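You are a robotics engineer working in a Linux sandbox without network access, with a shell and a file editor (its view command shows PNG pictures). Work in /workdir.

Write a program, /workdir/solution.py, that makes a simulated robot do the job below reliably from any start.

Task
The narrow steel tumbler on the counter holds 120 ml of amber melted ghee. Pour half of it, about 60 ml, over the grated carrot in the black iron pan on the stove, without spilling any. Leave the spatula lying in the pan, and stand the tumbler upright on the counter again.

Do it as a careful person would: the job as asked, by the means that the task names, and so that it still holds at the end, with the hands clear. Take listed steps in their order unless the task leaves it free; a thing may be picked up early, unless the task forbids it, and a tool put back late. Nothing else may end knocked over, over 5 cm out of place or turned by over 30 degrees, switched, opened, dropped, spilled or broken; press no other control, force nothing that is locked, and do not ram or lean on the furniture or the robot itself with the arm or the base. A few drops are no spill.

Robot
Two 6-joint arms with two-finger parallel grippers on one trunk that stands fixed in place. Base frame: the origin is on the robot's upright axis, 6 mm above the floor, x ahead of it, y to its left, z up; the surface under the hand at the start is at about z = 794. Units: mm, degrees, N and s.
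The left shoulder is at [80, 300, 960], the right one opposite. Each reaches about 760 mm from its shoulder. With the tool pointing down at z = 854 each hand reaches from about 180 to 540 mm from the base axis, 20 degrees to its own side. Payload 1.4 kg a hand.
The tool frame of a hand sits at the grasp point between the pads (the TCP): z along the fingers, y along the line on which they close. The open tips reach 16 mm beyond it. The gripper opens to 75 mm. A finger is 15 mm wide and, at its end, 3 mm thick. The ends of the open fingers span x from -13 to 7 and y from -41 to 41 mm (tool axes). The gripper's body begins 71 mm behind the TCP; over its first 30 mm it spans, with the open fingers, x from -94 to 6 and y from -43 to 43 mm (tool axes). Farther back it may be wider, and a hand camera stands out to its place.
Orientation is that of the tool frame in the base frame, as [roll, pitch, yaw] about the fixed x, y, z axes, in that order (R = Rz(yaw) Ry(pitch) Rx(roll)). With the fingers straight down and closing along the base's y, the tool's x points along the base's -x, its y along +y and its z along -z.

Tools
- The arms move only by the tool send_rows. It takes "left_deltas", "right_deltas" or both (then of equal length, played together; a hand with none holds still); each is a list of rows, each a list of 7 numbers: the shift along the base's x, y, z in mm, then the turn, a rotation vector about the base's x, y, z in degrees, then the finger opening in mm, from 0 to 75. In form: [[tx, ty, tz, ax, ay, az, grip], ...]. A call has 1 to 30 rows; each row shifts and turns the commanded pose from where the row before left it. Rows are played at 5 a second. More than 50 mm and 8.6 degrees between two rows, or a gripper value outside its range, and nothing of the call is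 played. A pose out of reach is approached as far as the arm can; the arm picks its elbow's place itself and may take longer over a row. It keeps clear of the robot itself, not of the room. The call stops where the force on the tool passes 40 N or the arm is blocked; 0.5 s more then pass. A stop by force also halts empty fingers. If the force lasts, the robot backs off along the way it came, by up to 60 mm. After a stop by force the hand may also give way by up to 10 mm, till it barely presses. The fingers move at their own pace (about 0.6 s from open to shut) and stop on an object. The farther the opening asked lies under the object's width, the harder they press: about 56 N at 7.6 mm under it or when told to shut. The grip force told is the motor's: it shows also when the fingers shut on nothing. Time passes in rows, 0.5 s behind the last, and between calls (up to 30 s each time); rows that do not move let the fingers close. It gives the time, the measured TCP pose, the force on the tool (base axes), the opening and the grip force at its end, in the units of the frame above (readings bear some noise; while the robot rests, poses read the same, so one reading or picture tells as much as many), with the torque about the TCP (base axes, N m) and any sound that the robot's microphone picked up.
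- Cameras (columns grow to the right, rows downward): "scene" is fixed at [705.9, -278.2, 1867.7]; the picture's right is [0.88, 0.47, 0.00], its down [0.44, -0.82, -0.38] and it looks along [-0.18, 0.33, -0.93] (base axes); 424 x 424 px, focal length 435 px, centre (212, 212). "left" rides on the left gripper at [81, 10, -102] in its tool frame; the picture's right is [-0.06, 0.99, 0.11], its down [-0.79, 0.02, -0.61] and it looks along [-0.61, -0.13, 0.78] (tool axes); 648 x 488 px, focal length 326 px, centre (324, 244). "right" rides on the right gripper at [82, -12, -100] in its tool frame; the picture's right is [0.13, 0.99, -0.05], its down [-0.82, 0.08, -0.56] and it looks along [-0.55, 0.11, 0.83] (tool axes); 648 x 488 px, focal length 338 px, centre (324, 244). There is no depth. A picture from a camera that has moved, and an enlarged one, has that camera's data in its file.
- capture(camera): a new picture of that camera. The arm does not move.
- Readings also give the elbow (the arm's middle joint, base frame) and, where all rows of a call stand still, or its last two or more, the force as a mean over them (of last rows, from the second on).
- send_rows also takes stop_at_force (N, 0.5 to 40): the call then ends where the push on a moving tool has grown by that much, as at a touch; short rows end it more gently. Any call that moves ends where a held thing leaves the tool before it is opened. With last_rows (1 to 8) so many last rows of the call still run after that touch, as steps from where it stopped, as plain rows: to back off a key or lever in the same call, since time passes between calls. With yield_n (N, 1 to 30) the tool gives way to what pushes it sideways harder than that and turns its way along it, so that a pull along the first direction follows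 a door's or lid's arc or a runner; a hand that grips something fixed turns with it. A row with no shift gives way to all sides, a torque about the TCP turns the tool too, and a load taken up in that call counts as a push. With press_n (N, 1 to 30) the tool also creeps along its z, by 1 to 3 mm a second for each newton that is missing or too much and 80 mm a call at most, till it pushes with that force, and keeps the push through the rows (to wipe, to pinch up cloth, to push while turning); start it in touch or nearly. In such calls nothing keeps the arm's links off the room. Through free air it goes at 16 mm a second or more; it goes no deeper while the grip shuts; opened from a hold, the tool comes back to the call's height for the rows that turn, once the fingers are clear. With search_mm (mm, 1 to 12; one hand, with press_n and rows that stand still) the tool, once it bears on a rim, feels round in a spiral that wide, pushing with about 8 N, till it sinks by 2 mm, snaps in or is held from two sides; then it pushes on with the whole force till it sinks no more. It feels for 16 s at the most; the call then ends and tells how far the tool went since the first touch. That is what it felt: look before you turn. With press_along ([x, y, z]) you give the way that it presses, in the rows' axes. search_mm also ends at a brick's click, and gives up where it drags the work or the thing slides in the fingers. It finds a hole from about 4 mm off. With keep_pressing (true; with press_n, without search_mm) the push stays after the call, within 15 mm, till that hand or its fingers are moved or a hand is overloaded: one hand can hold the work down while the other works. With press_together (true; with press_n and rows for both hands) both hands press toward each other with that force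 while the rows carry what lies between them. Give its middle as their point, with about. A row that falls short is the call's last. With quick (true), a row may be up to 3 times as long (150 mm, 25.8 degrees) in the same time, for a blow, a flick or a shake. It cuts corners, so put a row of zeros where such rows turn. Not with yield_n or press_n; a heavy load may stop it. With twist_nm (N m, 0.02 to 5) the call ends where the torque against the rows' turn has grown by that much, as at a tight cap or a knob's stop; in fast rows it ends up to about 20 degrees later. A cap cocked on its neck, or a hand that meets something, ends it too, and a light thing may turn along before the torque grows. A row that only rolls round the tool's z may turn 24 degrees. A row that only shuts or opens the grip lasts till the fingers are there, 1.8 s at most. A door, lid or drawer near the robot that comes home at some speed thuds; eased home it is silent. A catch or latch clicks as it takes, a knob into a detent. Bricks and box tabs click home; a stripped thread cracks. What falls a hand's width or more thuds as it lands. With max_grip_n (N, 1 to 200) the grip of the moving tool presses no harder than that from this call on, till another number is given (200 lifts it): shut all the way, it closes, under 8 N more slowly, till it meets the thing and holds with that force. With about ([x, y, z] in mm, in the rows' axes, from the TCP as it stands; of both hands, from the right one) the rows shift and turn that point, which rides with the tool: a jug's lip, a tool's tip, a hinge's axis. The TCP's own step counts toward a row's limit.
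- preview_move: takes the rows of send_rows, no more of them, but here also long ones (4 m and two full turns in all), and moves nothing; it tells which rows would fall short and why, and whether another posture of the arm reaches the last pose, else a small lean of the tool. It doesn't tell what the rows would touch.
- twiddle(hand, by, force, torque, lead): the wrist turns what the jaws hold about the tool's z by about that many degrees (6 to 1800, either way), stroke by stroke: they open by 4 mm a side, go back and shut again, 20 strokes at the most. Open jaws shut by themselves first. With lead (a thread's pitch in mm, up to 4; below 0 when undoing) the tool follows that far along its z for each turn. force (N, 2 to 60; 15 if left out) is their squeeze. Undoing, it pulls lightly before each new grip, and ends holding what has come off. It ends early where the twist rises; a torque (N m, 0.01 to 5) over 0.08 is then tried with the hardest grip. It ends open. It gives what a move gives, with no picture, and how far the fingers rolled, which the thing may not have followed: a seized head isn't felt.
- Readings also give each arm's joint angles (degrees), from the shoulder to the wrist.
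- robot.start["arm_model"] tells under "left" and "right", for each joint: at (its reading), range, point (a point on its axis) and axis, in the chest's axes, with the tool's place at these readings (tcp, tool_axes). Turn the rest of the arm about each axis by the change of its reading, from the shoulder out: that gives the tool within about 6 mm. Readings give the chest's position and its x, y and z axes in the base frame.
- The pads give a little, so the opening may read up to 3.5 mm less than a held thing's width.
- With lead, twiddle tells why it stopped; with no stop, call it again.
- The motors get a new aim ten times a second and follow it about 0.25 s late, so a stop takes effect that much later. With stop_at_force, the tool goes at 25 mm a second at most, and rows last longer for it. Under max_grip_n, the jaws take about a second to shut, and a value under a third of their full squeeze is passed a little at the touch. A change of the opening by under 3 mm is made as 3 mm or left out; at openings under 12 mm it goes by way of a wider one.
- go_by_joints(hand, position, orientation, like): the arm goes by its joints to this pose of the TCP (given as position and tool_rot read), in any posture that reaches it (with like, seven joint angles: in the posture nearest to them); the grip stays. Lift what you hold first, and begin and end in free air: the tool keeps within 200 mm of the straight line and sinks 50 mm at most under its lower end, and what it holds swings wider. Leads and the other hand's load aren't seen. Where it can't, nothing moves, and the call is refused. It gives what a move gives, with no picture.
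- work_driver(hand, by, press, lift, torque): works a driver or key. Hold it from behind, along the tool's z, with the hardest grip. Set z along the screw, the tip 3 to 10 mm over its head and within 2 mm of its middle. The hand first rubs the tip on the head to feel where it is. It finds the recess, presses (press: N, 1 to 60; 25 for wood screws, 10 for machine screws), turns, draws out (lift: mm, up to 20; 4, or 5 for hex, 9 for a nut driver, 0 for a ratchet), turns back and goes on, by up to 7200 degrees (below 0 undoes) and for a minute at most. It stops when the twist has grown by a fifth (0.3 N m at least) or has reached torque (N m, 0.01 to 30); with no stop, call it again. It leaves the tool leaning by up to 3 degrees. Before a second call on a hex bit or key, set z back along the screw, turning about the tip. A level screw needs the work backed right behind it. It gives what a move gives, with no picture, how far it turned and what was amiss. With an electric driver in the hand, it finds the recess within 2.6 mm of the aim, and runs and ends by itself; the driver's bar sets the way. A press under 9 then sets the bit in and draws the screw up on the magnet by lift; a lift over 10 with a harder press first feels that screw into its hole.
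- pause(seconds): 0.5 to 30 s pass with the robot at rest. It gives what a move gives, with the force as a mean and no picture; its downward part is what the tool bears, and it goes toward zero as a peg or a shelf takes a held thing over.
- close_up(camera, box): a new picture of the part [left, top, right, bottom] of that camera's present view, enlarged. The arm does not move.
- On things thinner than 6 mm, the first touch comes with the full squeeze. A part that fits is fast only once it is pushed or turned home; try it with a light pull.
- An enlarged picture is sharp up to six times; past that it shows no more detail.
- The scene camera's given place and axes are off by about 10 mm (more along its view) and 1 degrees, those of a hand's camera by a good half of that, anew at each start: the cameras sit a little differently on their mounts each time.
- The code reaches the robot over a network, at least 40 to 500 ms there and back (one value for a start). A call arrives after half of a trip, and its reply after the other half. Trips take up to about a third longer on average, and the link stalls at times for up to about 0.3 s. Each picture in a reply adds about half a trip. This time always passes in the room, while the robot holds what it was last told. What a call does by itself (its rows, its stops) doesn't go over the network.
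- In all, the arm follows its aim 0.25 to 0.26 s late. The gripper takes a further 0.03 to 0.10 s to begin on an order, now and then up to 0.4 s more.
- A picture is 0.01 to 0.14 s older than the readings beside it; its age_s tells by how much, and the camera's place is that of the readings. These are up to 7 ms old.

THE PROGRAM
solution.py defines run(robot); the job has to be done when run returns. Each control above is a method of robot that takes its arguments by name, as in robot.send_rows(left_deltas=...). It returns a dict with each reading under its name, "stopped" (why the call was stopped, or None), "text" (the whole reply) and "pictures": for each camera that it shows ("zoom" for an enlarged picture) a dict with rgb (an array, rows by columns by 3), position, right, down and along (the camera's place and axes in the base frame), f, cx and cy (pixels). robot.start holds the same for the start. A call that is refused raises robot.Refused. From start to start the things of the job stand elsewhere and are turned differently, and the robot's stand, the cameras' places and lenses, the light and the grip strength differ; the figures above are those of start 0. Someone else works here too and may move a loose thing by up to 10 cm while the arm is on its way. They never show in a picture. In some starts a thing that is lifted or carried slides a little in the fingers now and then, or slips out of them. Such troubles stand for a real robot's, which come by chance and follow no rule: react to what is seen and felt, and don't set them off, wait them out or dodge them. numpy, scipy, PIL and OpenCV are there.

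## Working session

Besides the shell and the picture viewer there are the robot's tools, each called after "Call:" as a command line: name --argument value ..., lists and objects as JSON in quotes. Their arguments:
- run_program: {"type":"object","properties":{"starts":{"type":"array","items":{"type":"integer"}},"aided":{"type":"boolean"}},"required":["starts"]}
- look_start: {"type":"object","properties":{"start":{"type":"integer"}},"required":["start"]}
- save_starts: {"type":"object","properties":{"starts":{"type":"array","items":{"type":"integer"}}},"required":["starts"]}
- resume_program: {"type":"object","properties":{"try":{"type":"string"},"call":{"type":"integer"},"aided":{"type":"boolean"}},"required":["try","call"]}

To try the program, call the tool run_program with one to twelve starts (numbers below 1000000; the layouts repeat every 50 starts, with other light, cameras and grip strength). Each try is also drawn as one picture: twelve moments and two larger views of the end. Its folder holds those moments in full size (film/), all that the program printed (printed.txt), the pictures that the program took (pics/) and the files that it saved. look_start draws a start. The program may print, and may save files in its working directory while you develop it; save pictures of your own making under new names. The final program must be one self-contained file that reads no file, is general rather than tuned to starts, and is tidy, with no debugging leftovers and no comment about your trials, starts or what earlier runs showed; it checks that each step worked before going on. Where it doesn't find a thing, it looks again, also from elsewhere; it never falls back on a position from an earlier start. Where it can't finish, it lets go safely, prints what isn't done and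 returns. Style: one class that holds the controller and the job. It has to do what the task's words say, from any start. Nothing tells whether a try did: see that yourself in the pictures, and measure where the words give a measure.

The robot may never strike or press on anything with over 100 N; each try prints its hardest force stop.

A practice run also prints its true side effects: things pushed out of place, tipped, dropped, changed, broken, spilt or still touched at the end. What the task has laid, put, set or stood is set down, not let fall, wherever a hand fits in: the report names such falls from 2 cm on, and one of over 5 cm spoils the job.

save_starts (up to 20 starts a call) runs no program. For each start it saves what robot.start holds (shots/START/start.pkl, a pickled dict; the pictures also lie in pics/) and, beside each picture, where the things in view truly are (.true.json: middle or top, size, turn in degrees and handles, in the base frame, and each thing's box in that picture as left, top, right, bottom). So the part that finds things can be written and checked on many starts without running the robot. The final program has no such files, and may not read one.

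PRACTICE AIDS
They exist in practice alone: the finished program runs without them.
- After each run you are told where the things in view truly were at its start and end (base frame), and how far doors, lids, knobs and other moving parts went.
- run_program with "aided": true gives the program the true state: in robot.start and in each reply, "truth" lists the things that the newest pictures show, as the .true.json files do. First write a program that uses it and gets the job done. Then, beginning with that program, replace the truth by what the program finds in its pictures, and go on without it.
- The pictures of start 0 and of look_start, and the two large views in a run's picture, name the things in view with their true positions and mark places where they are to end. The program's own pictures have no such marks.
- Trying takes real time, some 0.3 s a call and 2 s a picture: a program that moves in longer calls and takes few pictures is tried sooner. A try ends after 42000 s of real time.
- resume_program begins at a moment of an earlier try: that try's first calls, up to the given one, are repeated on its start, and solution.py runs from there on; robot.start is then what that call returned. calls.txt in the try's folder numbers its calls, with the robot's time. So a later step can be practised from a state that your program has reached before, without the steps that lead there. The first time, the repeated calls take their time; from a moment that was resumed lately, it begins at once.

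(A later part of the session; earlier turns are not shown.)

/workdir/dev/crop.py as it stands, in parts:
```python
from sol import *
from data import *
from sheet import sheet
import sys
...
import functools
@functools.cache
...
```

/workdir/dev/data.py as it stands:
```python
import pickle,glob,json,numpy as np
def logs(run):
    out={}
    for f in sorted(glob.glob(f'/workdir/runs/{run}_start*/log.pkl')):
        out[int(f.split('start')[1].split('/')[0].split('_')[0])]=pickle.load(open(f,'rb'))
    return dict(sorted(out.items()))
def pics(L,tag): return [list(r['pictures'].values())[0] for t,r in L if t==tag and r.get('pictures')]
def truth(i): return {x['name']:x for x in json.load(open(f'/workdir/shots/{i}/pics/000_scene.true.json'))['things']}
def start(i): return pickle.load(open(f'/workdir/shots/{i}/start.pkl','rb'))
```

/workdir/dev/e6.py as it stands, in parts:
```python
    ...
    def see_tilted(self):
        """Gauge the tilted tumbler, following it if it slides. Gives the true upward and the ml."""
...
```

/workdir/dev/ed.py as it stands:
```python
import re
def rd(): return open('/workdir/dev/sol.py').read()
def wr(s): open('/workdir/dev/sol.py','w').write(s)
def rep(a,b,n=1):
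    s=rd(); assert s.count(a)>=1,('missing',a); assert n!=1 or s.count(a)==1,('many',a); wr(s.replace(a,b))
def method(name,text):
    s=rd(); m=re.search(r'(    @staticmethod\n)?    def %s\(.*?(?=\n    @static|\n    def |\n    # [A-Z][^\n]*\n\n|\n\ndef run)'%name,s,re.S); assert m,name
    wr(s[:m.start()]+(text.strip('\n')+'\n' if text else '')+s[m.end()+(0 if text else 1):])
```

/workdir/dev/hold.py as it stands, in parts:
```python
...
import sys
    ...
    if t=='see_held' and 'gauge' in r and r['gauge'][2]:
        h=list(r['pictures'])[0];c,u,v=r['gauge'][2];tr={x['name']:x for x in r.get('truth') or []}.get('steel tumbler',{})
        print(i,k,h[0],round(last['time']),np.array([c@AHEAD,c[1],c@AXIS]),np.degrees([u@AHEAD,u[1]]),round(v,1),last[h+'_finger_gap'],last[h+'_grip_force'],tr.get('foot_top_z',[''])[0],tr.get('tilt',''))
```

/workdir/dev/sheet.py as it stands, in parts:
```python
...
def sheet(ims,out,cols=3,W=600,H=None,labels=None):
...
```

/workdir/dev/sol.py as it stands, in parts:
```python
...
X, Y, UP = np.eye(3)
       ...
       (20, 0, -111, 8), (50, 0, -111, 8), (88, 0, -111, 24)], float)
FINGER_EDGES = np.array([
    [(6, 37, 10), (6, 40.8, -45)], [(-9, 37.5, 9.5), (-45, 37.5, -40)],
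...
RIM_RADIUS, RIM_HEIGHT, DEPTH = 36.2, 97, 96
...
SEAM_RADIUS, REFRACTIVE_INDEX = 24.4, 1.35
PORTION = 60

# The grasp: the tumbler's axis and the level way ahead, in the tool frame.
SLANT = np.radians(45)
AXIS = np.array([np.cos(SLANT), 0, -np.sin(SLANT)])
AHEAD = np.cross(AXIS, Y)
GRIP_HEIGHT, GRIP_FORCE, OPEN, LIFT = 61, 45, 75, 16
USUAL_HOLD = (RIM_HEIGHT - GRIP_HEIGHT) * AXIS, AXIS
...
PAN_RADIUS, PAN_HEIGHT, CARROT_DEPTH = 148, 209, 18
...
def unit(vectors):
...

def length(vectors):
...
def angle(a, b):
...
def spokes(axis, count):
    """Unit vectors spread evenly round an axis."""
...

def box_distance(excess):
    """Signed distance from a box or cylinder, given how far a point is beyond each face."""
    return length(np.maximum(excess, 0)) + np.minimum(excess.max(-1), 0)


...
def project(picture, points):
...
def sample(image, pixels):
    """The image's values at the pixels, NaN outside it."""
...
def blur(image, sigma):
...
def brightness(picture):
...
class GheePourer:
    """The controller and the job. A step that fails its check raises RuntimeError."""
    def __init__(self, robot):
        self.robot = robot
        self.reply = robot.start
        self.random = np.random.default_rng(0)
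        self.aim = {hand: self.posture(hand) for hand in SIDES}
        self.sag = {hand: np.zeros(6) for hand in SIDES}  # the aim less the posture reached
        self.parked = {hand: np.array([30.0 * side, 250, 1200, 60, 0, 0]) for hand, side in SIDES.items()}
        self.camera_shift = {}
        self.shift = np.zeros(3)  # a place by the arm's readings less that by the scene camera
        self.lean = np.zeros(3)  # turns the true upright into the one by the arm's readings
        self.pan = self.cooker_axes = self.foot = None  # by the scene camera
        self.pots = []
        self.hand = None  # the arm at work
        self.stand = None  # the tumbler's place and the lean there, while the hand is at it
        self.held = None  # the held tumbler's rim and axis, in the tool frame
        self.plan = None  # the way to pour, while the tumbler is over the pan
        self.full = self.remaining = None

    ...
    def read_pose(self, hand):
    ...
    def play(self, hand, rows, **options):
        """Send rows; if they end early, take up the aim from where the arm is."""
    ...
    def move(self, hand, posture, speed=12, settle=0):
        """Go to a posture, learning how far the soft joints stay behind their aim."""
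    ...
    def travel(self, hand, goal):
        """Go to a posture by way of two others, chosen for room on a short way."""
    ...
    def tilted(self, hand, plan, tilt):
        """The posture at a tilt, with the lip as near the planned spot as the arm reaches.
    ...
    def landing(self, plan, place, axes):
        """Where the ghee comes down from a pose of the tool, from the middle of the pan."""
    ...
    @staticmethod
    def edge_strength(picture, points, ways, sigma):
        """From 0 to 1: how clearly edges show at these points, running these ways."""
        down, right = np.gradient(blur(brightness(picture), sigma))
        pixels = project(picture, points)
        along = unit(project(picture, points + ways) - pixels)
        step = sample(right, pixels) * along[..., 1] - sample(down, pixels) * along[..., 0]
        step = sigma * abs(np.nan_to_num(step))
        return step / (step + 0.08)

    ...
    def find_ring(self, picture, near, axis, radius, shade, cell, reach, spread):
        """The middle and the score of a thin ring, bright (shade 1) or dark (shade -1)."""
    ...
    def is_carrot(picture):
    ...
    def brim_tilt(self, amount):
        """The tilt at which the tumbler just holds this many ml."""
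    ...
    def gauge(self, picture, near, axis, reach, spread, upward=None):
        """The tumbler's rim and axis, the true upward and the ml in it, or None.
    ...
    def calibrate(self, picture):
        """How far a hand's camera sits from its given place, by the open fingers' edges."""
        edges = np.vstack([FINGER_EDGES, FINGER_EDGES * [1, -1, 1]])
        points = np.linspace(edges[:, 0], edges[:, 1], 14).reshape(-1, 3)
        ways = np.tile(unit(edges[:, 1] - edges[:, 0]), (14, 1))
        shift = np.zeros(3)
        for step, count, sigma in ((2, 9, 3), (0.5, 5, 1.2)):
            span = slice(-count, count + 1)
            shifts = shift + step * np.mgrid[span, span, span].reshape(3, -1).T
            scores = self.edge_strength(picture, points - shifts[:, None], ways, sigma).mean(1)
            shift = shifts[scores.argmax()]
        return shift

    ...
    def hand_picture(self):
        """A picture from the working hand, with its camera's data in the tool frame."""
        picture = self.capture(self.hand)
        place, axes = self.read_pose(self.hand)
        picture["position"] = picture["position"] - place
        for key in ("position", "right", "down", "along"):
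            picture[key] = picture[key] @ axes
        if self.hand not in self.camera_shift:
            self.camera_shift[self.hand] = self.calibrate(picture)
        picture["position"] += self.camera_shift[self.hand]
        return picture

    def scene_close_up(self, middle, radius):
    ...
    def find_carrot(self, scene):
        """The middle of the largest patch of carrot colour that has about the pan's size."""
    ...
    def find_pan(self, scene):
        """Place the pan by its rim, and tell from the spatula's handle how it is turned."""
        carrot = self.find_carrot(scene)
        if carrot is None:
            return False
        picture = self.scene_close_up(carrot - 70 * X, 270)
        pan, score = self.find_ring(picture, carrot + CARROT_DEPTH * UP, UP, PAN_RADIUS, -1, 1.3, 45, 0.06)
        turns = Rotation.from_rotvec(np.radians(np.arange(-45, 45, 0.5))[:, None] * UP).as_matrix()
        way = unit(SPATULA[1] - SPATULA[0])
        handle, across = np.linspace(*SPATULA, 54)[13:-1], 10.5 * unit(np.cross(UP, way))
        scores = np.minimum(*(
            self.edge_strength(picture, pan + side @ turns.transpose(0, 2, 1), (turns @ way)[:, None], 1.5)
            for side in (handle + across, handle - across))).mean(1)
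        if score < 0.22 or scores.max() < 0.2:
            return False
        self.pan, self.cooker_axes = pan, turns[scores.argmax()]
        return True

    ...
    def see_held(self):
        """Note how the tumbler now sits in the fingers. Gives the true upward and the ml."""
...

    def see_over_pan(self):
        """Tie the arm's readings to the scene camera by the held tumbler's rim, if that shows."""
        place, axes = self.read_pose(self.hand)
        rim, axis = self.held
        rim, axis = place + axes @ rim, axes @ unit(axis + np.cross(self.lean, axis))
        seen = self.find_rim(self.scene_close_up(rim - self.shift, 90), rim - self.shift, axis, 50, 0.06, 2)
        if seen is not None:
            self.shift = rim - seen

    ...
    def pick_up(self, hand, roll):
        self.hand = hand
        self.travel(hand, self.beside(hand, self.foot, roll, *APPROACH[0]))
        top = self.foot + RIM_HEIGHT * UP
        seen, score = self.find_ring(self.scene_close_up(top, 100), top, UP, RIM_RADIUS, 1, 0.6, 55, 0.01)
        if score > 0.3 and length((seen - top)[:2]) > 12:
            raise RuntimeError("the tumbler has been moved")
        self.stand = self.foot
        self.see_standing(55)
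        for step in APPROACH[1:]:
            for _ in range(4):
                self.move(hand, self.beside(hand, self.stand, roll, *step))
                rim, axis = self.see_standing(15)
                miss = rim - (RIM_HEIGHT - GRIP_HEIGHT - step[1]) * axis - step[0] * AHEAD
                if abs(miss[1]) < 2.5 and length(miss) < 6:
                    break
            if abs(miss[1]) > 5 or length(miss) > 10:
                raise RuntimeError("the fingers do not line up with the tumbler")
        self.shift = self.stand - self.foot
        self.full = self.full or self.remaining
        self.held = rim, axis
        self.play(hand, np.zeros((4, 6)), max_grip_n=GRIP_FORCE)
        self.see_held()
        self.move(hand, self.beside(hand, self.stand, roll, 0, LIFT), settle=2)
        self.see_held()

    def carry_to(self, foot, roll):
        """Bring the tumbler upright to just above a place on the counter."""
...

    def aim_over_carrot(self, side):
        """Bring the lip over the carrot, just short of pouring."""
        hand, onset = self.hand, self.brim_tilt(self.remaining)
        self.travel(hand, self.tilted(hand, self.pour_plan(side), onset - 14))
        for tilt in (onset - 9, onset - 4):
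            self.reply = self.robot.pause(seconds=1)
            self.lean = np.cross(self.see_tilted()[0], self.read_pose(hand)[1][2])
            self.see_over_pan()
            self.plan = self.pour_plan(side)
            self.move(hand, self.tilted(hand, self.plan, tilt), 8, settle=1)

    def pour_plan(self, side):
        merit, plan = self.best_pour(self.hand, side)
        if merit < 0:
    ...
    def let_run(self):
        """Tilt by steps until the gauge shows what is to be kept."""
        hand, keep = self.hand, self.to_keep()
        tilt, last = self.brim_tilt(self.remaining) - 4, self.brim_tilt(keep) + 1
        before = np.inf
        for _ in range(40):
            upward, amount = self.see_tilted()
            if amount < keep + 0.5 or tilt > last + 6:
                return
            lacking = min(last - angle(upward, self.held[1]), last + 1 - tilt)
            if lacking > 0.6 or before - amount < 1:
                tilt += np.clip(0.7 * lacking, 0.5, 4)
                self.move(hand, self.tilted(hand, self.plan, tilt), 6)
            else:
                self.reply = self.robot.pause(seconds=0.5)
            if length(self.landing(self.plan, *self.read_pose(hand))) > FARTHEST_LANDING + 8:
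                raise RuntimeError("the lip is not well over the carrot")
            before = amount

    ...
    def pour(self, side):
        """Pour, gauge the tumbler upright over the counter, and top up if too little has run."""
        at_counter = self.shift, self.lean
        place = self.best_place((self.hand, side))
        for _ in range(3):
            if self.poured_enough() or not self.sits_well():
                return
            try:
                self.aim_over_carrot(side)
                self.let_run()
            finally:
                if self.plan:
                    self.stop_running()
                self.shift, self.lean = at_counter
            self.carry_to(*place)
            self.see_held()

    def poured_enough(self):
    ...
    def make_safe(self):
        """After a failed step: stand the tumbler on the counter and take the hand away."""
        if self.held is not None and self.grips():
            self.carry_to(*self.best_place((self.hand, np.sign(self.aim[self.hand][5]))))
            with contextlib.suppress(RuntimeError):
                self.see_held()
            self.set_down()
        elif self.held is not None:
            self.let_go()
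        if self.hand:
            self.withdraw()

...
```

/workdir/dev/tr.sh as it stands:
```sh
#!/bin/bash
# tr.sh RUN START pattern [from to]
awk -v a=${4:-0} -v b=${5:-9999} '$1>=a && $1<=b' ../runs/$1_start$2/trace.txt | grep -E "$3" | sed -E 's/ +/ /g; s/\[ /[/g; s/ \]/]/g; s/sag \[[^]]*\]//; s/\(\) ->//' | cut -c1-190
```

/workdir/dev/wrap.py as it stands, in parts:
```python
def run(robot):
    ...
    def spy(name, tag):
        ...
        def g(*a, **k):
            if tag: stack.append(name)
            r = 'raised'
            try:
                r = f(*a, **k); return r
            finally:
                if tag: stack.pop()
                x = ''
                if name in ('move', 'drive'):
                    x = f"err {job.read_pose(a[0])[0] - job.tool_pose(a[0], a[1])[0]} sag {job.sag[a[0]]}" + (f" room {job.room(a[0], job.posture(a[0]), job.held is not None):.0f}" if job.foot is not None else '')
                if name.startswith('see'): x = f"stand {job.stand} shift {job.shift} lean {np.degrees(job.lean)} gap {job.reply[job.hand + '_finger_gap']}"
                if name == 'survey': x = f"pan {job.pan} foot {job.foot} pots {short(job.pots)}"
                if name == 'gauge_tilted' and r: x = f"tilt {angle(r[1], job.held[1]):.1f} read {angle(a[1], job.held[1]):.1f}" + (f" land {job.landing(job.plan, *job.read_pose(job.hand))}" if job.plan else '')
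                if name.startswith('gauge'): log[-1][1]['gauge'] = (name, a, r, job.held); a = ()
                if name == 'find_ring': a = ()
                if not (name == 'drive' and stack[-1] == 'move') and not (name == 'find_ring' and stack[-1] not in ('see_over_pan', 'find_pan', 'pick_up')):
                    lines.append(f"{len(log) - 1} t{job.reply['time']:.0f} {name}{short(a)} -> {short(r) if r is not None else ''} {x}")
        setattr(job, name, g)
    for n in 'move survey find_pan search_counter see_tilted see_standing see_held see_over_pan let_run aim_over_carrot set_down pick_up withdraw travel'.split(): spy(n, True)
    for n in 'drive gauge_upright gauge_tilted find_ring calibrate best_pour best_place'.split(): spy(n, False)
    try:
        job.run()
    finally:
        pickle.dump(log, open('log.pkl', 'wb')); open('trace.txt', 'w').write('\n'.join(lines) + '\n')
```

View /workdir/dev/s.png

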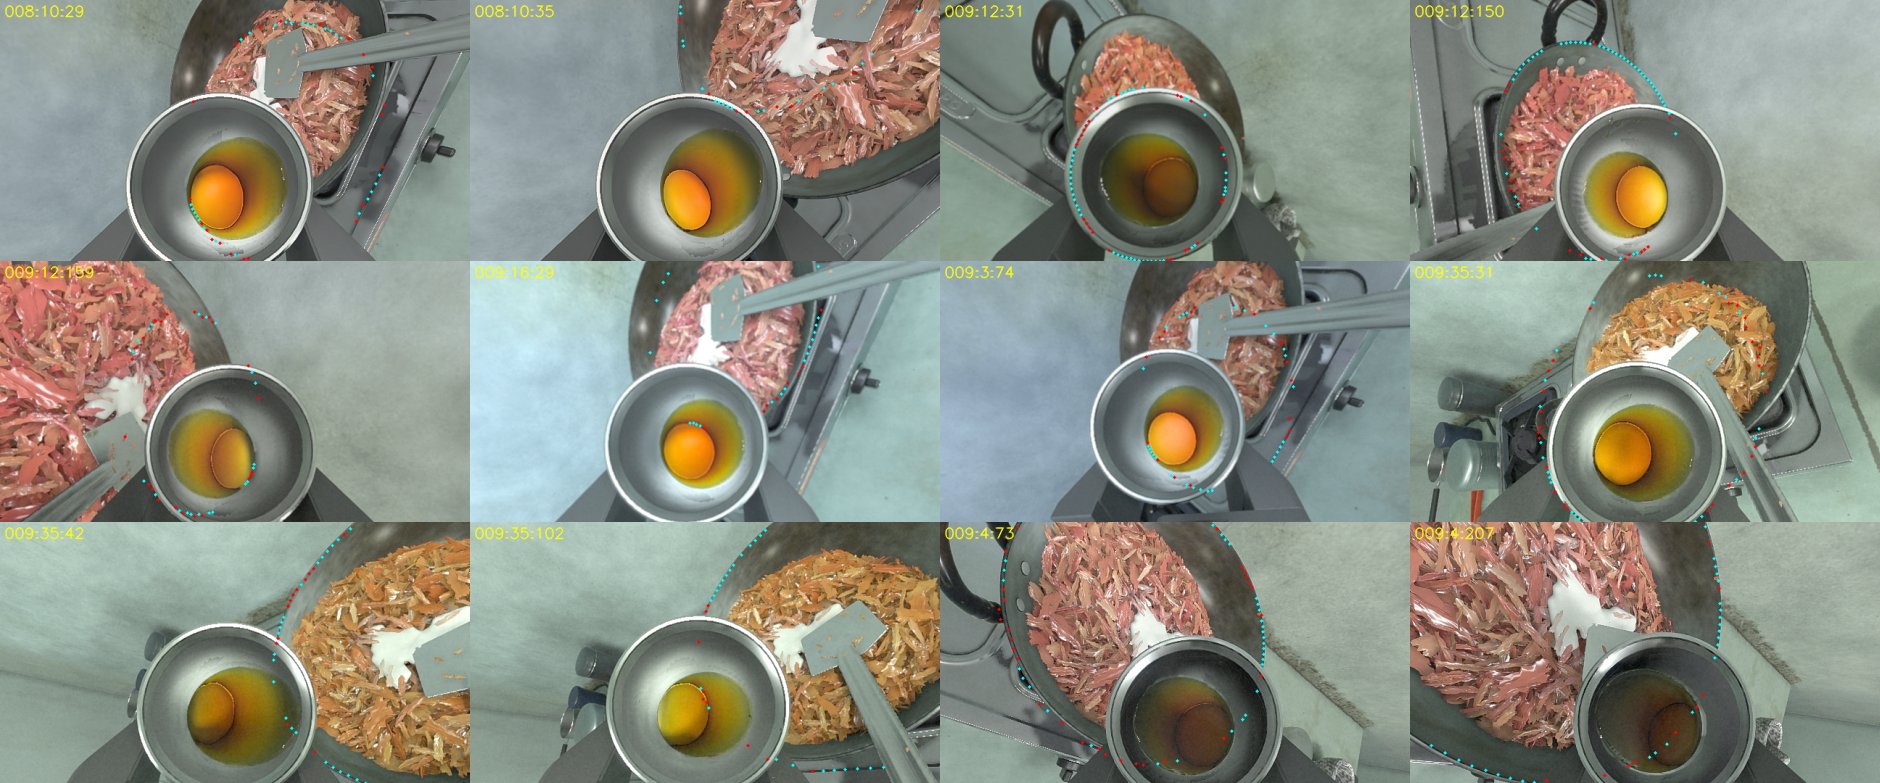

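```bash
cd /workdir/dev; for i in 3 12 4 35 16 1; do ./tr.sh 009 $i "survey" | head -2 | cut -c1-80; done; python - <<'E'
from data import *
for i in (3,12,4,35,16,1):
    t=truth(i);print(i,t['kadai pan']['centre'],t['kadai pan']['foot_top_z'],t['steel tumbler']['centre'],t['steel tumbler']['foot_top_z'],[round(start(i)['pictures'][c]['f']) for c in('scene','left','right')])
E
./tr.sh 009 12 " move" 146 160
```

```text
7 t8 survey pan [756.2 154.9 1038.1] foot [339.8 -96.7 807.7] pots (([580. -176.
48 t64 survey pan [757.3 155.7 1038.1] foot [348.4 -10.7 808.8] pots (([580. -17
7 t7 survey pan [723.1 60.7 1012.1] foot [407.2 -13.7 790.] pots (([738. -186. 8
66 t95 survey pan [724. 61.8 1012.1] foot [428.2 -73. 791.2] pots (([738. -186. 
7 t8 survey pan [733. 47.9 1020.8] foot [370.3 -177. 808.7] pots (([488. -284. 9
49 t69 survey pan [732.7 47.7 1020.8] foot [427.2 82.8 807.1] pots (([488. -284.
7 t8 survey pan [764.4 -28.6 1020.4] foot [368.1 -329.2 797.8] pots (([650. -348
78 t119 survey pan [764.3 -28.4 1020.4] foot [406.8 -206.4 797.9] pots (([652. -
7 t8 survey pan [746.9 71.7 1012.1] foot [405.7 -16.5 792.] pots (([526. -360. 8
76 t90 survey pan [746.4 71.7 1012.1] foot [390.2 -2.4 791.3] pots (([528. -360.
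7 t8 survey pan [771.2 -41.9 1012.4] foot [463.1 -51.9 796.3] pots ()
56 t76 survey pan [770.3 -42.8 1012.4] foot [464.9 -49.7 796.6] pots ()
3 [754.0, 151.0, 1005.0] [926.0, 1083.0] [322.0, -116.0, 858.0] [808.0, 907.0] [549, 276, 286]
12 [715.0, 74.0, 995.0] [916.0, 1073.0] [389.0, -14.0, 848.0] [799.0, 897.0] [399, 295, 331]
4 [732.0, 77.0, 995.0] [917.0, 1074.0] [368.0, -170.0, 849.0] [799.0, 898.0] [344, 329, 296]
35 [758.0, -49.0, 1003.0] [924.0, 1081.0] [353.0, -361.0, 856.0] [807.0, 905.0] [435, 310, 330]
16 [746.0, 94.0, 1004.0] [926.0, 1083.0] [394.0, -6.0, 857.0] [808.0, 907.0] [469, 290, 275]
1 [761.0, -23.0, 994.0] [915.0, 1072.0] [451.0, -42.0, 847.0] [798.0, 896.0] [410, 280, 286]
146 t211 move(right [3.5 296.7 1054.7 66.8 41. 114.8] 20) -> err [5.4 2.5 3.4]  room 73
147 t214 move(right [7.2 375.6 1242.3 43.2 28.4 114.9] 20) -> err [-1.5 -2.2 2.1]  room 74
148 t216 move(right [22.5 487.6 1203.4 28.7 20.6 115.] 20) -> err [-2.9 0. -6.1]  room 48
153 t222 move(right [22.9 503.9 1200.8 28.3 10. 115.] 8) -> err [2.3 0.6 -6.1]  room 41
158 t227 move(right [25.8 534.8 1175.8 25.4 -0.2 115.] 8) -> err [0. 0.6 -3.7]  room 23
160 t230 move(right [27.5 541.4 1171.8 23.3 -8.4 115.] 6) -> err [-2.4 -0.8 2.2]  room 29
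```

```bash
cd /workdir/dev; cat > t23.py <<'E'
from crop import *
import time
D=pickle.load(open('set.pkl','rb'));s=GheePourer.__new__(GheePourer);ims=[];lab=[];rs=np.random.default_rng(0)
def find(p,near,up,rim,axis):
    ring=spokes(up,150);ways=np.cross(up,ring)
    hidden=s.is_carrot(p).astype(np.uint8)
    cv2.fillConvexPoly(hidden,cv2.convexHull(project(p,np.vstack([rim+(RIM_RADIUS+1)*spokes(axis,40),[(6,60,-47),(6,-60,-47),(-50,70,-90),(-50,-70,-90)]])).astype(np.int32)),1)
    image=brightness(p);image[cv2.morphologyEx(hidden,cv2.MORPH_CLOSE,np.ones((9,9)))>0]=np.nan
    for step,count,sigma in((4,10,2.5),(1.5,5,1.3),(.6,5,1)):
        span=slice(-count,count+1);mids=near+step*np.mgrid[span,span,span].reshape(3,-1).T
        points=mids[:,None]+PAN_RADIUS*ring
        down, right = np.gradient(blur(brightness(p), sigma))+0*image
        pixels = project(p, points);along = unit(project(p, points + ways) - pixels)
        a,b=np.nan_to_num(sample(right, pixels)),np.nan_to_num(sample(down, pixels))
        st = sigma*np.maximum(abs(a*along[...,1]-b*along[...,0])-3*abs(a*along[...,0]+b*along[...,1]),0)
        sc=(st/(st+.05)).mean(1);near=mids[sc.argmax()]
        if step==4: second=sc[length(mids-near)>20].max()/sc.max()
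    return near,sc.max(),second
for d in D:
  if d['lab'] in '008:10:29 008:10:35 009:12:31 009:12:150 009:12:159 009:4:73 009:4:207 009:35:31 009:35:102 009:35:42 009:16:29 009:3:74'.split():
    p=d['pic'];place,axes=d['pose'];i=int(d['lab'].split(':')[1]);T=truth(i)['kadai pan']
    rim,axis,up,ml=s.gauge(p,*USUAL_HOLD,20,.45,axes[2])
    up=unit(up-.04*unit(axis-(axis@up)*up))
    pan=np.array([*T['centre'][:2],truth(i)['steel tumbler']['foot_top_z'][0]+215])
    lean=np.cross(up,axes[2]);A=axes@Rotation.from_rotvec(lean).as_matrix()
    true=rim-48*axis+(pan-d['truth']['centre'])@A
    near=(pan+[0,0,15]-place)@A
    t=time.time();c,sc,sec=find(p,near,up,rim,axis)
    print(d['lab'],'%.2f %.2f'%(sc,sec),'guess',A@(near-true),'err',A@(c-true),'%.1f'%(time.time()-t))
    im=(255*(p['rgb']/255)**.7).astype(np.uint8).copy()
    for m,col in((true,(255,255,0)),(c,(0,255,255))):
      for u,v in project(p,m+PAN_RADIUS*spokes(up,90)): cv2.circle(im,(int(u+.5),int(v+.5)),2,col,-1)
    ims.append(im[:360]);lab.append(d['lab'])
sheet(ims,'s.png',4,470,261,lab)
E
python t23.py
```

```text
008:10:29 0.19 0.86 guess [ 4.2 -2.   3.8] err [ -0.2 -14.2  19.2] 0.4
008:10:35 0.14 0.88 guess [4.  2.1 4.5] err [ -2.9 -16.3  -7.5] 0.3
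009:12:31 0.36 0.83 guess [-6.9  3.9 10. ] err [ -7.4 -23.9  -2.3] 0.3
009:12:150 0.24 0.99 guess [4.4 0.8 7.6] err [ -2.2 -14.   -7.2] 0.3
009:12:159 0.13 0.90 guess [ 3.8 -0.3  7.1] err [  0.3 -13.3  -4.9] 0.3
009:16:29 0.24 0.89 guess [-1.5  1.3  8.2] err [  3.8 -12.1  -7.5] 0.4
009:3:74 0.19 0.84 guess [  2.9  -2.2 -12.4] err [  1.9 -20.4  -4.8] 0.3
009:35:31 0.25 0.60 guess [ 4.  -2.5  3.8] err [  2.6 -16.1 -11.7] 0.3
009:35:42 0.14 0.92 guess [4.  1.6 1.1] err [ -3.4 -20.3  -2. ] 0.4
009:35:102 0.15 0.93 guess [4.7 1.4 2.8] err [  0.9 -13.9  -6.6] 0.3
009:4:73 0.31 0.71 guess [  9.8   4.7 -16.3] err [ -0.3 -15.    0.4] 0.3
009:4:207 0.16 0.94 guess [ -5.4  -5.7 -19.2] err [ -1.4 -14.2  -0.2] 0.4
```

View /workdir/dev/s.png

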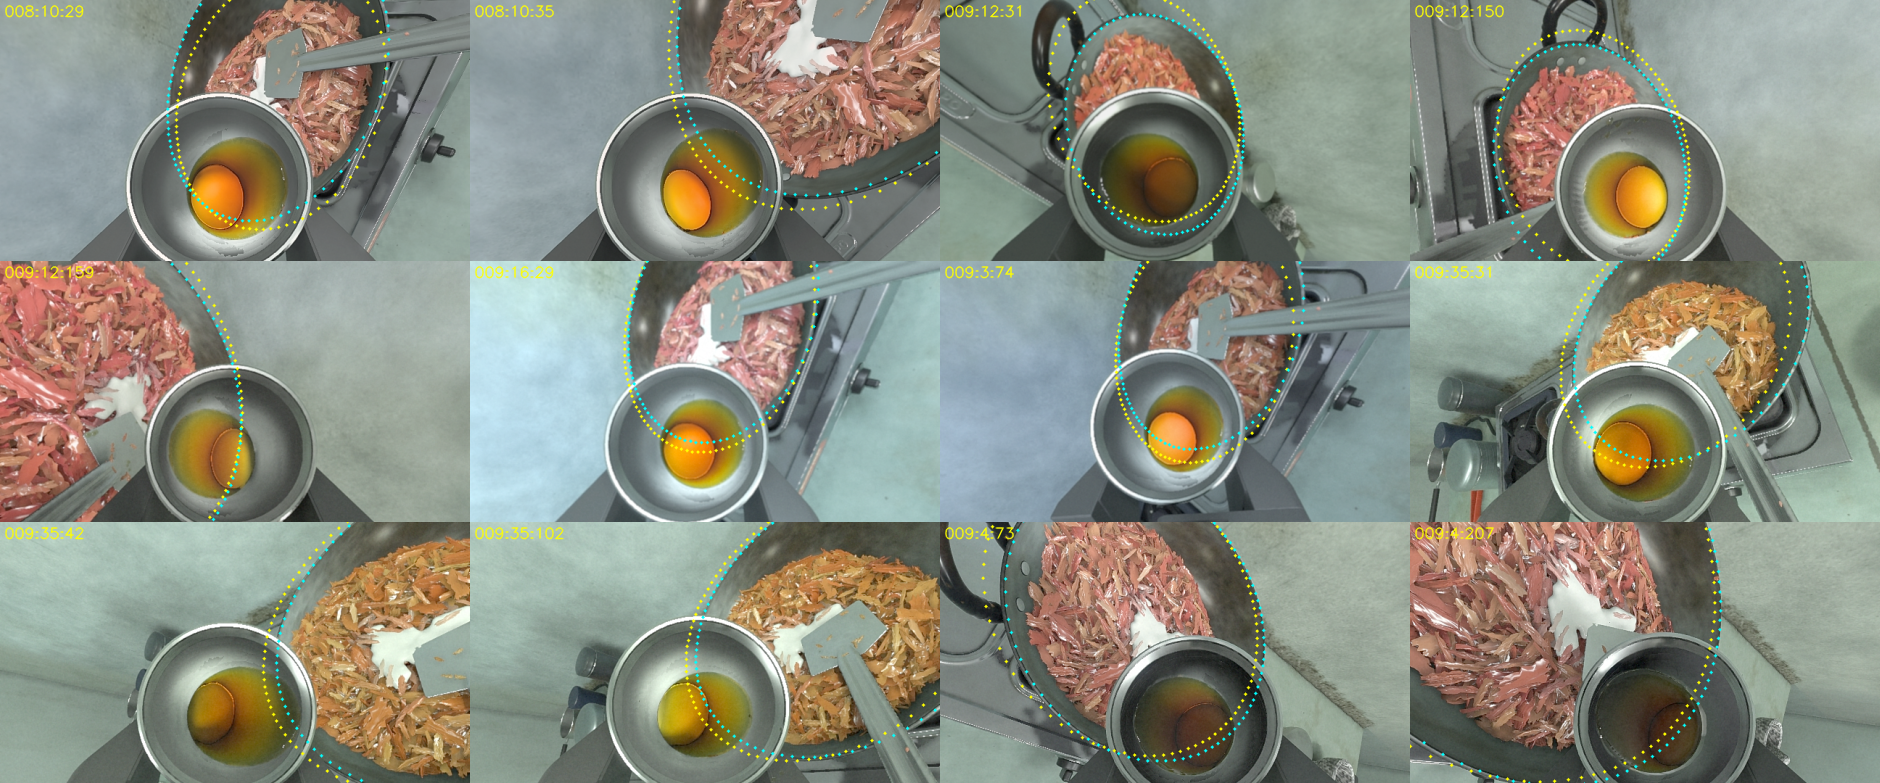

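```bash
cd /workdir/dev; cat > e8.py <<'E'
from ed import *
method('edge_strength','''
    @staticmethod
    def edge_strength(picture, points, ways, sigma, strictness=0):
        """From 0 to 1: how clearly edges show at these points, running these ways."""
        down, right = np.gradient(blur(brightness(picture), sigma))
        pixels = project(picture, points)
        along = unit(project(picture, points + ways) - pixels) @ [1, 1j]
        slope = np.nan_to_num(sample(right, pixels) + 1j * sample(down, pixels)) / along
        step = sigma * np.maximum(abs(slope.imag) - strictness * abs(slope.real), 0)
        return step / (step + 0.08)
''')
method('see_over_pan','''
    def view_of_pan(self):
        """The hand's last picture, the pose it was taken in, and where in it the pan's rim may show."""
        rim, axis = self.held
        hand = np.vstack([rim + (RIM_RADIUS + 2) * spokes(axis, 40), HAND_OUTLINE, HAND_OUTLINE * [1, -1, 1]])
        hidden = self.is_carrot(self.picture).astype(np.float32)
        cv2.fillConvexPoly(hidden, cv2.convexHull(project(self.picture, hand).astype(np.int32)), 1)
        place, axes = self.read_pose(self.hand)
        return (self.picture, place, axes @ Rotation.from_rotvec(self.lean).as_matrix(),
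                1 - cv2.morphologyEx(hidden, cv2.MORPH_CLOSE, np.ones((9, 9))))

    def see_pan(self, views):
        """Tie the arm's readings to the pan, by its rim in the hand's pictures."""
        ring = spokes(UP, 120)
        for step, count, sigma in ((3.5, 11, 2.5), (1, 6, 1.2)):
            shifts, scores = self.shift + cube(step, count), 0
            for picture, place, axes, free in views:
                points = (self.pan + shifts[:, None] + PAN_RADIUS * ring - place) @ axes
                strength = self.edge_strength(picture, points, np.cross(UP, ring) @ axes, sigma, 3)
                scores += np.nansum(strength * sample(free, project(picture, points)), 1)
            self.shift = shifts[scores.argmax()]
        self.pan_score = scores.max() / len(views)
        if scores.max() < 5 * len(views):
            raise RuntimeError("the pan does not show under the tumbler")
''')
rep('''            span = slice(-count, count + 1)
            shifts = shift + step * np.mgrid[span, span, span].reshape(3, -1).T
''','''            shifts = shift + cube(step, count)
''')
rep('''def box_distance(''','''def cube(step, count):
    """A grid of offsets, count steps to either side along each axis."""
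    return step * (np.indices([2 * count + 1] * 3).reshape(3, -1).T - count)


def box_distance(''')
rep('''FINGER_EDGES = np.array([''','''HAND_OUTLINE = np.array([(6, 62, -47), (-50, 70, -90)])
FINGER_EDGES = np.array([''')
rep('''        picture["position"] += self.camera_shift[self.hand]
        return picture''','''        picture["position"] += self.camera_shift[self.hand]
        self.picture = picture
        return picture''')
rep('''        self.hand = None  # the arm at work
''','''        self.hand = self.picture = None  # the arm at work and its camera's last picture
''')
method('aim_over_carrot','''
    def aim_over_carrot(self, side):
        """Bring the lip over the carrot, just short of pouring."""
        hand, onset, views = self.hand, self.brim_tilt(self.remaining), []
        self.travel(hand, self.tilted(hand, self.pour_plan(side), onset - 16))
        for tilt in (onset - 12, onset - 8, onset - 4):
            self.reply = self.robot.pause(seconds=1)
            self.lean = np.cross(self.see_held()[0], self.read_pose(hand)[1][2])
            views.append(self.view_of_pan())
            self.see_pan(views)
            self.plan = self.pour_plan(side)
            self.move(hand, self.tilted(hand, self.plan, tilt), 8, settle=1)
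''')
rep('self.see_tilted()','self.see_held()')
rep('keep + 0.5 or','keep - CLINGING or'); rep('self.brim_tilt(keep) + 1\n','self.brim_tilt(keep) + 1.5\n')
rep('PORTION = 60\n','PORTION = 60\nCLINGING = 3  # what runs back from the lip and the wall when the tumbler is righted\n')
rep('''        self.full = self.full or self.remaining
        self.held = rim, axis
        self.play(hand, np.zeros((4, 6)), max_grip_n=GRIP_FORCE)
        self.see_held()
''','''        self.held = rim, axis
        self.play(hand, np.zeros((4, 6)), max_grip_n=GRIP_FORCE)
        self.remaining = self.see_held()[1]
        self.full = self.full or self.remaining
''')
rep('''            self.carry_to(*place)
            self.see_held()
''','''            self.carry_to(*place)
            self.remaining = self.see_held()[1]
''')
rep('''            with contextlib.suppress(RuntimeError):
                self.see_held()''','''            with contextlib.suppress(RuntimeError):
                self.remaining = self.see_held()[1]''')
rep('61, 45, 75, 16','61, 16, 75, 16')
E
python e8.py; cat > t24.py <<'E'
from crop import *
import time
D={d['lab']:d for d in pickle.load(open('set.pkl','rb'))};s=GheePourer.__new__(GheePourer);rs=np.random.default_rng(0)
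for seq in('008:10:29 32 35','008:3:213 216 219','009:12:31 35 39','009:12:150 155 159','009:4:203 207','009:35:31 36 40','009:35:102 106 109','009:16:29','009:3:74 77 82'):
    pre,ks=seq.rsplit(':',1);i=int(pre[4:]);T=truth(i)['kadai pan'];views=[];s.hand=0
    s.pan=np.array([T['centre'][0],T['centre'][1]-15,truth(i)['steel tumbler']['foot_top_z'][0]+209]);s.shift=rs.normal(size=3)*12+[0,0,15];o=''
    for k in ks.split():
        d=D[pre+':'+k];s.picture=p=d['pic'];place,axes=d['pose'];s.read_pose=lambda h:d['pose']
        rim,axis,up,ml=s.gauge(p,*USUAL_HOLD,20,.45,axes[2]);s.held=rim,axis;s.lean=np.cross(up,axes[2])
        views.append(s.view_of_pan());s.see_pan(views);o+=f" {s.shift-(place+axes@(rim-48*axis)-d['truth']['centre'])} {s.pan_score:.0f}"
    print(seq,o)
E
time python t24.py
python - <<'E'
from crop import *
import glob,re
for f in sorted(glob.glob('/workdir/runs/00[89]_start*/log.pkl')):
    L=pickle.load(open(f,'rb'));i=int(re.search(r'start(\d+)',f)[1])
    class R: start=L[0][1]
    s=GheePourer(R);p=pics(L,'find_pan')[0];c=s.find_carrot(pics(L,'survey')[0])
    print(i,*s.find_ring(p,c+CARROT_DEPTH*UP,UP,PAN_RADIUS,-1,1.3,45,.06))
E
```

```text
008:10:29 32 35  [-0.6 -1.8 17. ] 18 [-5.9 -9.7 18.4] 12 [-6.7 -5.7 -1.2] 10
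008:3:213 216 219  [ 1.1 -7.2 -3.6] 16 [-2.3 -4.  -4.2] 14 [-6.4 -2.2 -7.6] 10
009:12:31 35 39  [-3.6 -3.3 -7.6] 40 [-3.9 -1.8 -8.4] 24 [-3.1 -6.4 -7.2] 16
009:12:150 155 159  [ -4.1   9.2 -14.1] 27 [-5.4  8.6 -9.5] 17 [-6.5  6.7 -5. ] 14
009:4:203 207  [-2.3  4.4 -1. ] 29 [-18.5  -9.2  -3.2] 16
009:35:31 36 40  [  6.3  -9.8 -14.7] 25 [  8.1  -7.9 -15.2] 19 [  6.4  -5.6 -15.7] 14
009:35:102 106 109  [  0.5 -10.1  -5. ] 15 [-12.5 -10.1   4.6] 15 [-7.8 -3.4 -1.8] 14
009:16:29  [-2.7 -4.9 -6. ] 25
10 [ 717.6   67.8 1012.3] 0.28680444
3 [ 756.2  154.9 1038.1] 0.27480656
1 [ 770.   -41.6 1012.4] 0.25782862
12 [ 723.1   60.7 1012.1] 0.2700598
16 [ 745.7   72.  1012.1] 0.2534191
3 [ 756.2  154.9 1038.1] 0.27480656
35 [ 764.4  -28.6 1020.4] 0.22504048
4 [ 731.8   48.2 1020.8] 0.2686551Traceback (most recent call last):
  File "/workdir/dev/t24.py", line 8, in <module>
    d=D[pre+':'+k];s.picture=p=d['pic'];place,axes=d['pose'];s.read_pose=lambda h:d['pose']
      ~^^^^^^^^^^^
KeyError: '009:3:77'

real	0m20.394s
user	0m19.174s
sys	0m1.747s
```

```bash
cd /workdir/dev; python - <<'E'
from ed import *
rep('if score < 0.22 or scores.max() < 0.2','if score < 0.12 or scores.max() < 0.2')
rep('if score > 0.3 and length((seen - top)','if score > 0.2 and length((seen - top)')
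rep('self.pour_plan(side), onset - 16))\n        for tilt in (onset - 12, onset - 8, onset - 4):','self.pour_plan(side), onset - 26))\n        for tilt in (onset - 17, onset - 10, onset - 4):')
s=open('wrap.py').read()
a=s.index("                if name == 'gauge_tilted'");b=s.index("                if name == 'find_ring'")
s=s[:a]+'''                if name == 'see_pan': x += f" score {job.pan_score:.0f}"; a = ()
                if name == 'gauge':
                    log[-1][1]['gauge'] = (name, a, r, job.held); a = ()
                    tr = {t['name']: t for t in log[-1][1].get('truth') or []}.get('steel tumbler', {})
                    if r and r != 'raised': x = f"tilt {angle(r[1], r[2]):.1f} true {tr.get('tilt')}" + (f" land {job.landing(job.plan, *job.read_pose(job.hand))}" if job.plan else ''); r = (np.array([r[0] @ AHEAD, r[0][1], r[0] @ AXIS]), r[1], r[3])
'''+s[b:]
s=s.replace('see_tilted ','').replace('see_held see_over_pan','see_held see_pan').replace('gauge_upright gauge_tilted','gauge')
open('wrap.py','w').write(s)
s=open('hold.py').read()
s=s.replace("c,u,v=r['gauge'][2];","c,u,n,v=r['gauge'][2];").replace("        print(i,k","        if angle(u,n)<15: print(i,k")
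open('hold.py','w').write(s)
E
grep -n "gauge_\|see_over\|find_rim" sol.py wrap.py; cat sol.py wrap.py > ../solution.py; python -m pyflakes sol.py 2>&1 | head
```

```text
wrap.py:41:                if not (name == 'drive' and stack[-1] == 'move') and not (name == 'find_ring' and stack[-1] not in ('see_over_pan', 'find_pan', 'pick_up')):
python3.13: No module named pyflakes
```

Call:
run_program --starts '[3,12,35,1]' --aided true

```text
start 3: the program ran to its end; ended at 191 s after 122 calls; force stops 0; side effects: none; picture: runs/010_start3/film.png
truly, at the start (base frame, mm): steel tumbler middle [322.0, -116.0, 858.0], turned -11.0 degrees; kadai pan middle [754.0, 151.0, 1005.0], turned -93.0 degrees; teaspoon middle [371.0, -270.0, 816.0], turned 8.0 degrees; steel sugar bowl middle [489.0, -386.0, 827.0], turned -142.0 degrees; steel cashew bowl middle [414.0, -484.0, 827.0], turned -93.0 degrees; steel milk pot middle [560.0, -199.0, 860.0], turned -51.0 degrees; right burner knob middle [557.0, 147.0, 864.0], turned to 0.0 degrees (shut 0.0, open 180.0); cardamom canister lid middle [578.0, -497.0, 858.0], turned -93.0 degrees; cardamom canister middle [578.0, -497.0, 836.0], turned -93.0 degrees; steel raisin bowl middle [389.0, -578.0, 827.0], turned -93.0 degrees; ghee canister lid middle [670.0, -394.0, 878.0], turned -113.0 degrees; ghee canister middle [670.0, -394.0, 846.0], turned -113.0 degrees; left burner knob middle [579.0, 572.0, 864.0], turned to 0.0 degrees (shut 0.0, open 180.0); steel spatula middle [594.0, 87.0, 1029.0], turned 8.0 degrees; gas stove middle [750.0, 359.0, 856.0], turned -93.0 degrees; steel serving bowl middle [536.0, -645.0, 841.0], turned -93.0 degrees
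truly, at the end (base frame, mm): steel tumbler middle [332.0, -37.0, 858.0], turned -4.0 degrees; kadai pan middle [754.0, 151.0, 1005.0], turned -93.0 degrees; steel cashew bowl middle [414.0, -484.0, 827.0], turned -93.0 degrees; steel raisin bowl middle [389.0, -578.0, 827.0], turned -93.0 degrees; steel sugar bowl middle [489.0, -386.0, 827.0], turned -142.0 degrees; teaspoon middle [371.0, -270.0, 816.0], turned 8.0 degrees; cardamom canister lid middle [578.0, -497.0, 858.0], turned -93.0 degrees; left burner knob middle [579.0, 572.0, 864.0], turned to 0.0 degrees (shut 0.0, open 180.0); cardamom canister middle [578.0, -497.0, 836.0], turned -93.0 degrees; steel serving bowl middle [536.0, -645.0, 841.0], turned -93.0 degrees; ghee canister lid middle [670.0, -394.0, 878.0], turned -113.0 degrees; steel milk pot middle [560.0, -199.0, 860.0], turned -51.0 degrees; right burner knob middle [557.0, 147.0, 864.0], turned to 0.0 degrees (shut 0.0, open 180.0); ghee canister middle [670.0, -394.0, 846.0], turned -113.0 degrees
truly, parts that move: right burner knob turns from 0 (shut) to 180 (open) degrees: 0 at the start, 0 to 0 on the way, 0 at the end; left burner knob turns from 0 (shut) to 180 (open) degrees: 0 at the start, 0 to 0 on the way, 0 at the end
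Done: about 67 of 119 ml are poured, and the tumbler stands.

start 12: the program ran to its end; ended at 115 s after 78 calls; force stops 0; side effects: none; picture: runs/010_start12/film.png
truly, at the start (base frame, mm): steel tumbler middle [389.0, -14.0, 848.0], turned 3.0 degrees; kadai pan middle [715.0, 74.0, 995.0], turned -90.0 degrees; steel sugar bowl middle [499.0, -348.0, 817.0], turned -70.0 degrees; teaspoon middle [506.0, -183.0, 806.0], turned -11.0 degrees; steel cashew bowl middle [512.0, -455.0, 817.0], turned -90.0 degrees; left burner knob middle [519.0, 486.0, 854.0], turned to 0.0 degrees (shut 0.0, open 180.0); right burner knob middle [519.0, 60.0, 854.0], turned to 0.0 degrees (shut 0.0, open 180.0); steel raisin bowl middle [492.0, -550.0, 817.0], turned -90.0 degrees; gas stove middle [701.0, 282.0, 847.0], turned -90.0 degrees; cardamom canister lid middle [677.0, -460.0, 849.0], turned -90.0 degrees; cardamom canister middle [677.0, -460.0, 826.0], turned -90.0 degrees; steel milk pot middle [718.0, -193.0, 850.0], turned -68.0 degrees; ghee canister lid middle [754.0, -369.0, 869.0], turned -42.0 degrees; ghee canister middle [754.0, -369.0, 836.0], turned -42.0 degrees; drip ring middle [715.0, 486.0, 892.0], turned -90.0 degrees; pan support middle [715.0, 486.0, 905.0], turned -90.0 degrees
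truly, at the end (base frame, mm): steel tumbler middle [413.0, 127.0, 848.0], turned 47.0 degrees; kadai pan middle [715.0, 74.0, 995.0], turned -90.0 degrees; left burner knob middle [519.0, 486.0, 854.0], turned to 0.0 degrees (shut 0.0, open 180.0); steel cashew bowl middle [512.0, -455.0, 817.0], turned -90.0 degrees; steel raisin bowl middle [492.0, -550.0, 817.0], turned -90.0 degrees; steel sugar bowl middle [499.0, -348.0, 817.0], turned -70.0 degrees; cardamom canister lid middle [677.0, -460.0, 849.0], turned -90.0 degrees; teaspoon middle [506.0, -183.0, 806.0], turned -11.0 degrees; dish cloth middle [339.0, 797.0, 799.0], its own corners [[184.0, 956.0, 800.0], [182.0, 653.0, 800.0], [486.0, 645.0, 799.0], [488.0, 947.0, 801.0]], 100% lying open; cardamom canister middle [677.0, -460.0, 826.0], turned -90.0 degrees; burner head middle [715.0, 486.0, 905.0], turned -90.0 degrees; steel serving bowl middle [642.0, -610.0, 831.0], turned -90.0 degrees; pan support middle [715.0, 486.0, 905.0], turned -90.0 degrees; drip ring middle [715.0, 486.0, 892.0], turned -90.0 degrees
truly, parts that move: left burner knob turns from 0 (shut) to 180 (open) degrees: 0 at the start, 0 to 0 on the way, 0 at the end; right burner knob turns from 0 (shut) to 180 (open) degrees: 0 at the start, 0 to 0 on the way, 0 at the end
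Done: about 57 of 118 ml are poured, and the tumbler stands.

start 35: the program ran to its end; ended at 127 s after 76 calls; force stops 0; side effects: none; picture: runs/010_start35/film.png
truly, at the start (base frame, mm): steel tumbler middle [353.0, -361.0, 856.0], turned 19.0 degrees; kadai pan middle [758.0, -49.0, 1003.0], turned -96.0 degrees; teaspoon middle [486.0, -423.0, 814.0], turned -67.0 degrees; steel milk pot middle [635.0, -382.0, 858.0], turned -107.0 degrees; right burner knob middle [562.0, -42.0, 862.0], turned to 0.0 degrees (shut 0.0, open 180.0); steel sugar bowl middle [543.0, -575.0, 825.0], turned -87.0 degrees; steel spatula middle [596.0, -104.0, 1027.0], turned 5.0 degrees; ghee canister lid middle [658.0, -574.0, 877.0], turned -146.0 degrees; ghee canister middle [658.0, -574.0, 844.0], turned -146.0 degrees; steel cashew bowl middle [488.0, -679.0, 825.0], turned -60.0 degrees; gas stove middle [765.0, 160.0, 855.0], turned -96.0 degrees; drip ring middle [799.0, 362.0, 900.0], turned -96.0 degrees; pan support middle [799.0, 362.0, 913.0], turned -96.0 degrees; dish cloth middle [457.0, 709.0, 807.0], its own corners [[318.0, 882.0, 808.0], [285.0, 581.0, 808.0], [587.0, 543.0, 808.0], [619.0, 843.0, 809.0]], 100% lying open; pan support middle [757.0, -62.0, 915.0], turned -96.0 degrees; cardamom canister lid middle [614.0, -693.0, 857.0], turned -96.0 degrees
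truly, at the end (base frame, mm): steel tumbler middle [409.0, -232.0, 856.0], turned 43.0 degrees; kadai pan middle [759.0, -48.0, 1003.0], turned -96.0 degrees; teaspoon middle [486.0, -423.0, 814.0], turned -67.0 degrees; steel sugar bowl middle [543.0, -575.0, 825.0], turned -87.0 degrees; steel cashew bowl middle [488.0, -679.0, 825.0], turned -60.0 degrees; steel milk pot middle [635.0, -382.0, 858.0], turned -107.0 degrees; dish cloth middle [457.0, 709.0, 807.0], its own corners [[318.0, 882.0, 808.0], [285.0, 581.0, 808.0], [587.0, 543.0, 808.0], [619.0, 843.0, 809.0]], 100% lying open; ghee canister lid middle [658.0, -574.0, 877.0], turned -146.0 degrees; steel raisin bowl middle [421.0, -764.0, 825.0], turned -96.0 degrees; ghee canister middle [658.0, -574.0, 844.0], turned -146.0 degrees; cardamom canister lid middle [614.0, -693.0, 857.0], turned -96.0 degrees; cardamom canister middle [614.0, -693.0, 834.0], turned -96.0 degrees
truly, parts that move: right burner knob turns from 0 (shut) to 180 (open) degrees: 0 at the start, 0 to 0 on the way, 0 at the end; left burner knob turns from 0 (shut) to 180 (open) degrees: 0 at the start, 0 to 0 on the way, 0 at the end
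Done: about 61 of 119 ml are poured, and the tumbler stands.

start 1: the program ran to its end; ended at 210 s after 126 calls; force stops 0; side effects: none; picture: runs/010_start1/film.png
truly, at the start (base frame, mm): steel tumbler middle [451.0, -42.0, 847.0], turned 29.0 degrees; kadai pan middle [761.0, -23.0, 994.0], turned -94.0 degrees; teaspoon middle [454.0, -456.0, 805.0], turned -12.0 degrees; left burner knob middle [596.0, 403.0, 853.0], turned to 0.0 degrees (shut 0.0, open 180.0); steel sugar bowl middle [525.0, -550.0, 816.0], turned -55.0 degrees; steel milk pot middle [691.0, -418.0, 849.0], turned -138.0 degrees; right burner knob middle [565.0, -22.0, 853.0], turned to 0.0 degrees (shut 0.0, open 180.0); steel spatula middle [600.0, -83.0, 1018.0], turned 7.0 degrees; steel cashew bowl middle [472.0, -654.0, 816.0], turned -94.0 degrees; gas stove middle [762.0, 185.0, 846.0], turned -94.0 degrees; ghee canister lid middle [673.0, -574.0, 868.0], turned -94.0 degrees; ghee canister middle [673.0, -574.0, 835.0], turned -94.0 degrees; drip ring middle [791.0, 388.0, 891.0], turned -94.0 degrees; pan support middle [791.0, 388.0, 904.0], turned -94.0 degrees; burner head middle [791.0, 388.0, 904.0], turned -94.0 degrees; dish cloth middle [440.0, 726.0, 798.0], its own corners [[297.0, 896.0, 799.0], [272.0, 594.0, 799.0], [574.0, 563.0, 798.0], [599.0, 865.0, 800.0]], 100% lying open
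truly, at the end (base frame, mm): steel tumbler middle [457.0, -40.0, 847.0], turned 30.0 degrees; kadai pan middle [761.0, -23.0, 994.0], turned -94.0 degrees; teaspoon middle [454.0, -456.0, 805.0], turned -12.0 degrees; steel sugar bowl middle [525.0, -550.0, 816.0], turned -55.0 degrees; left burner knob middle [596.0, 403.0, 853.0], turned to 0.0 degrees (shut 0.0, open 180.0); steel cashew bowl middle [472.0, -654.0, 816.0], turned -94.0 degrees; dish cloth middle [440.0, 726.0, 798.0], its own corners [[297.0, 896.0, 799.0], [272.0, 594.0, 799.0], [574.0, 563.0, 798.0], [599.0, 865.0, 800.0]], 100% lying open; steel raisin bowl middle [445.0, -747.0, 816.0], turned -94.0 degrees; ghee canister lid middle [673.0, -574.0, 868.0], turned -94.0 degrees; steel milk pot middle [691.0, -418.0, 849.0], turned -138.0 degrees; cardamom canister lid middle [636.0, -671.0, 848.0], turned -94.0 degrees; ghee canister middle [673.0, -574.0, 835.0], turned -94.0 degrees; cardamom canister middle [636.0, -671.0, 825.0], turned -94.0 degrees
truly, parts that move: left burner knob turns from 0 (shut) to 180 (open) degrees: 0 at the start, 0 to 0 on the way, 0 at the end; right burner knob turns from 0 (shut) to 180 (open) degrees: 0 at the start, 0 to 0 on the way, 0 at the end
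Trouble: the lip cannot be brought over the carrot.
Done: about 60 of 120 ml are poured, and the tumbler stands.
```

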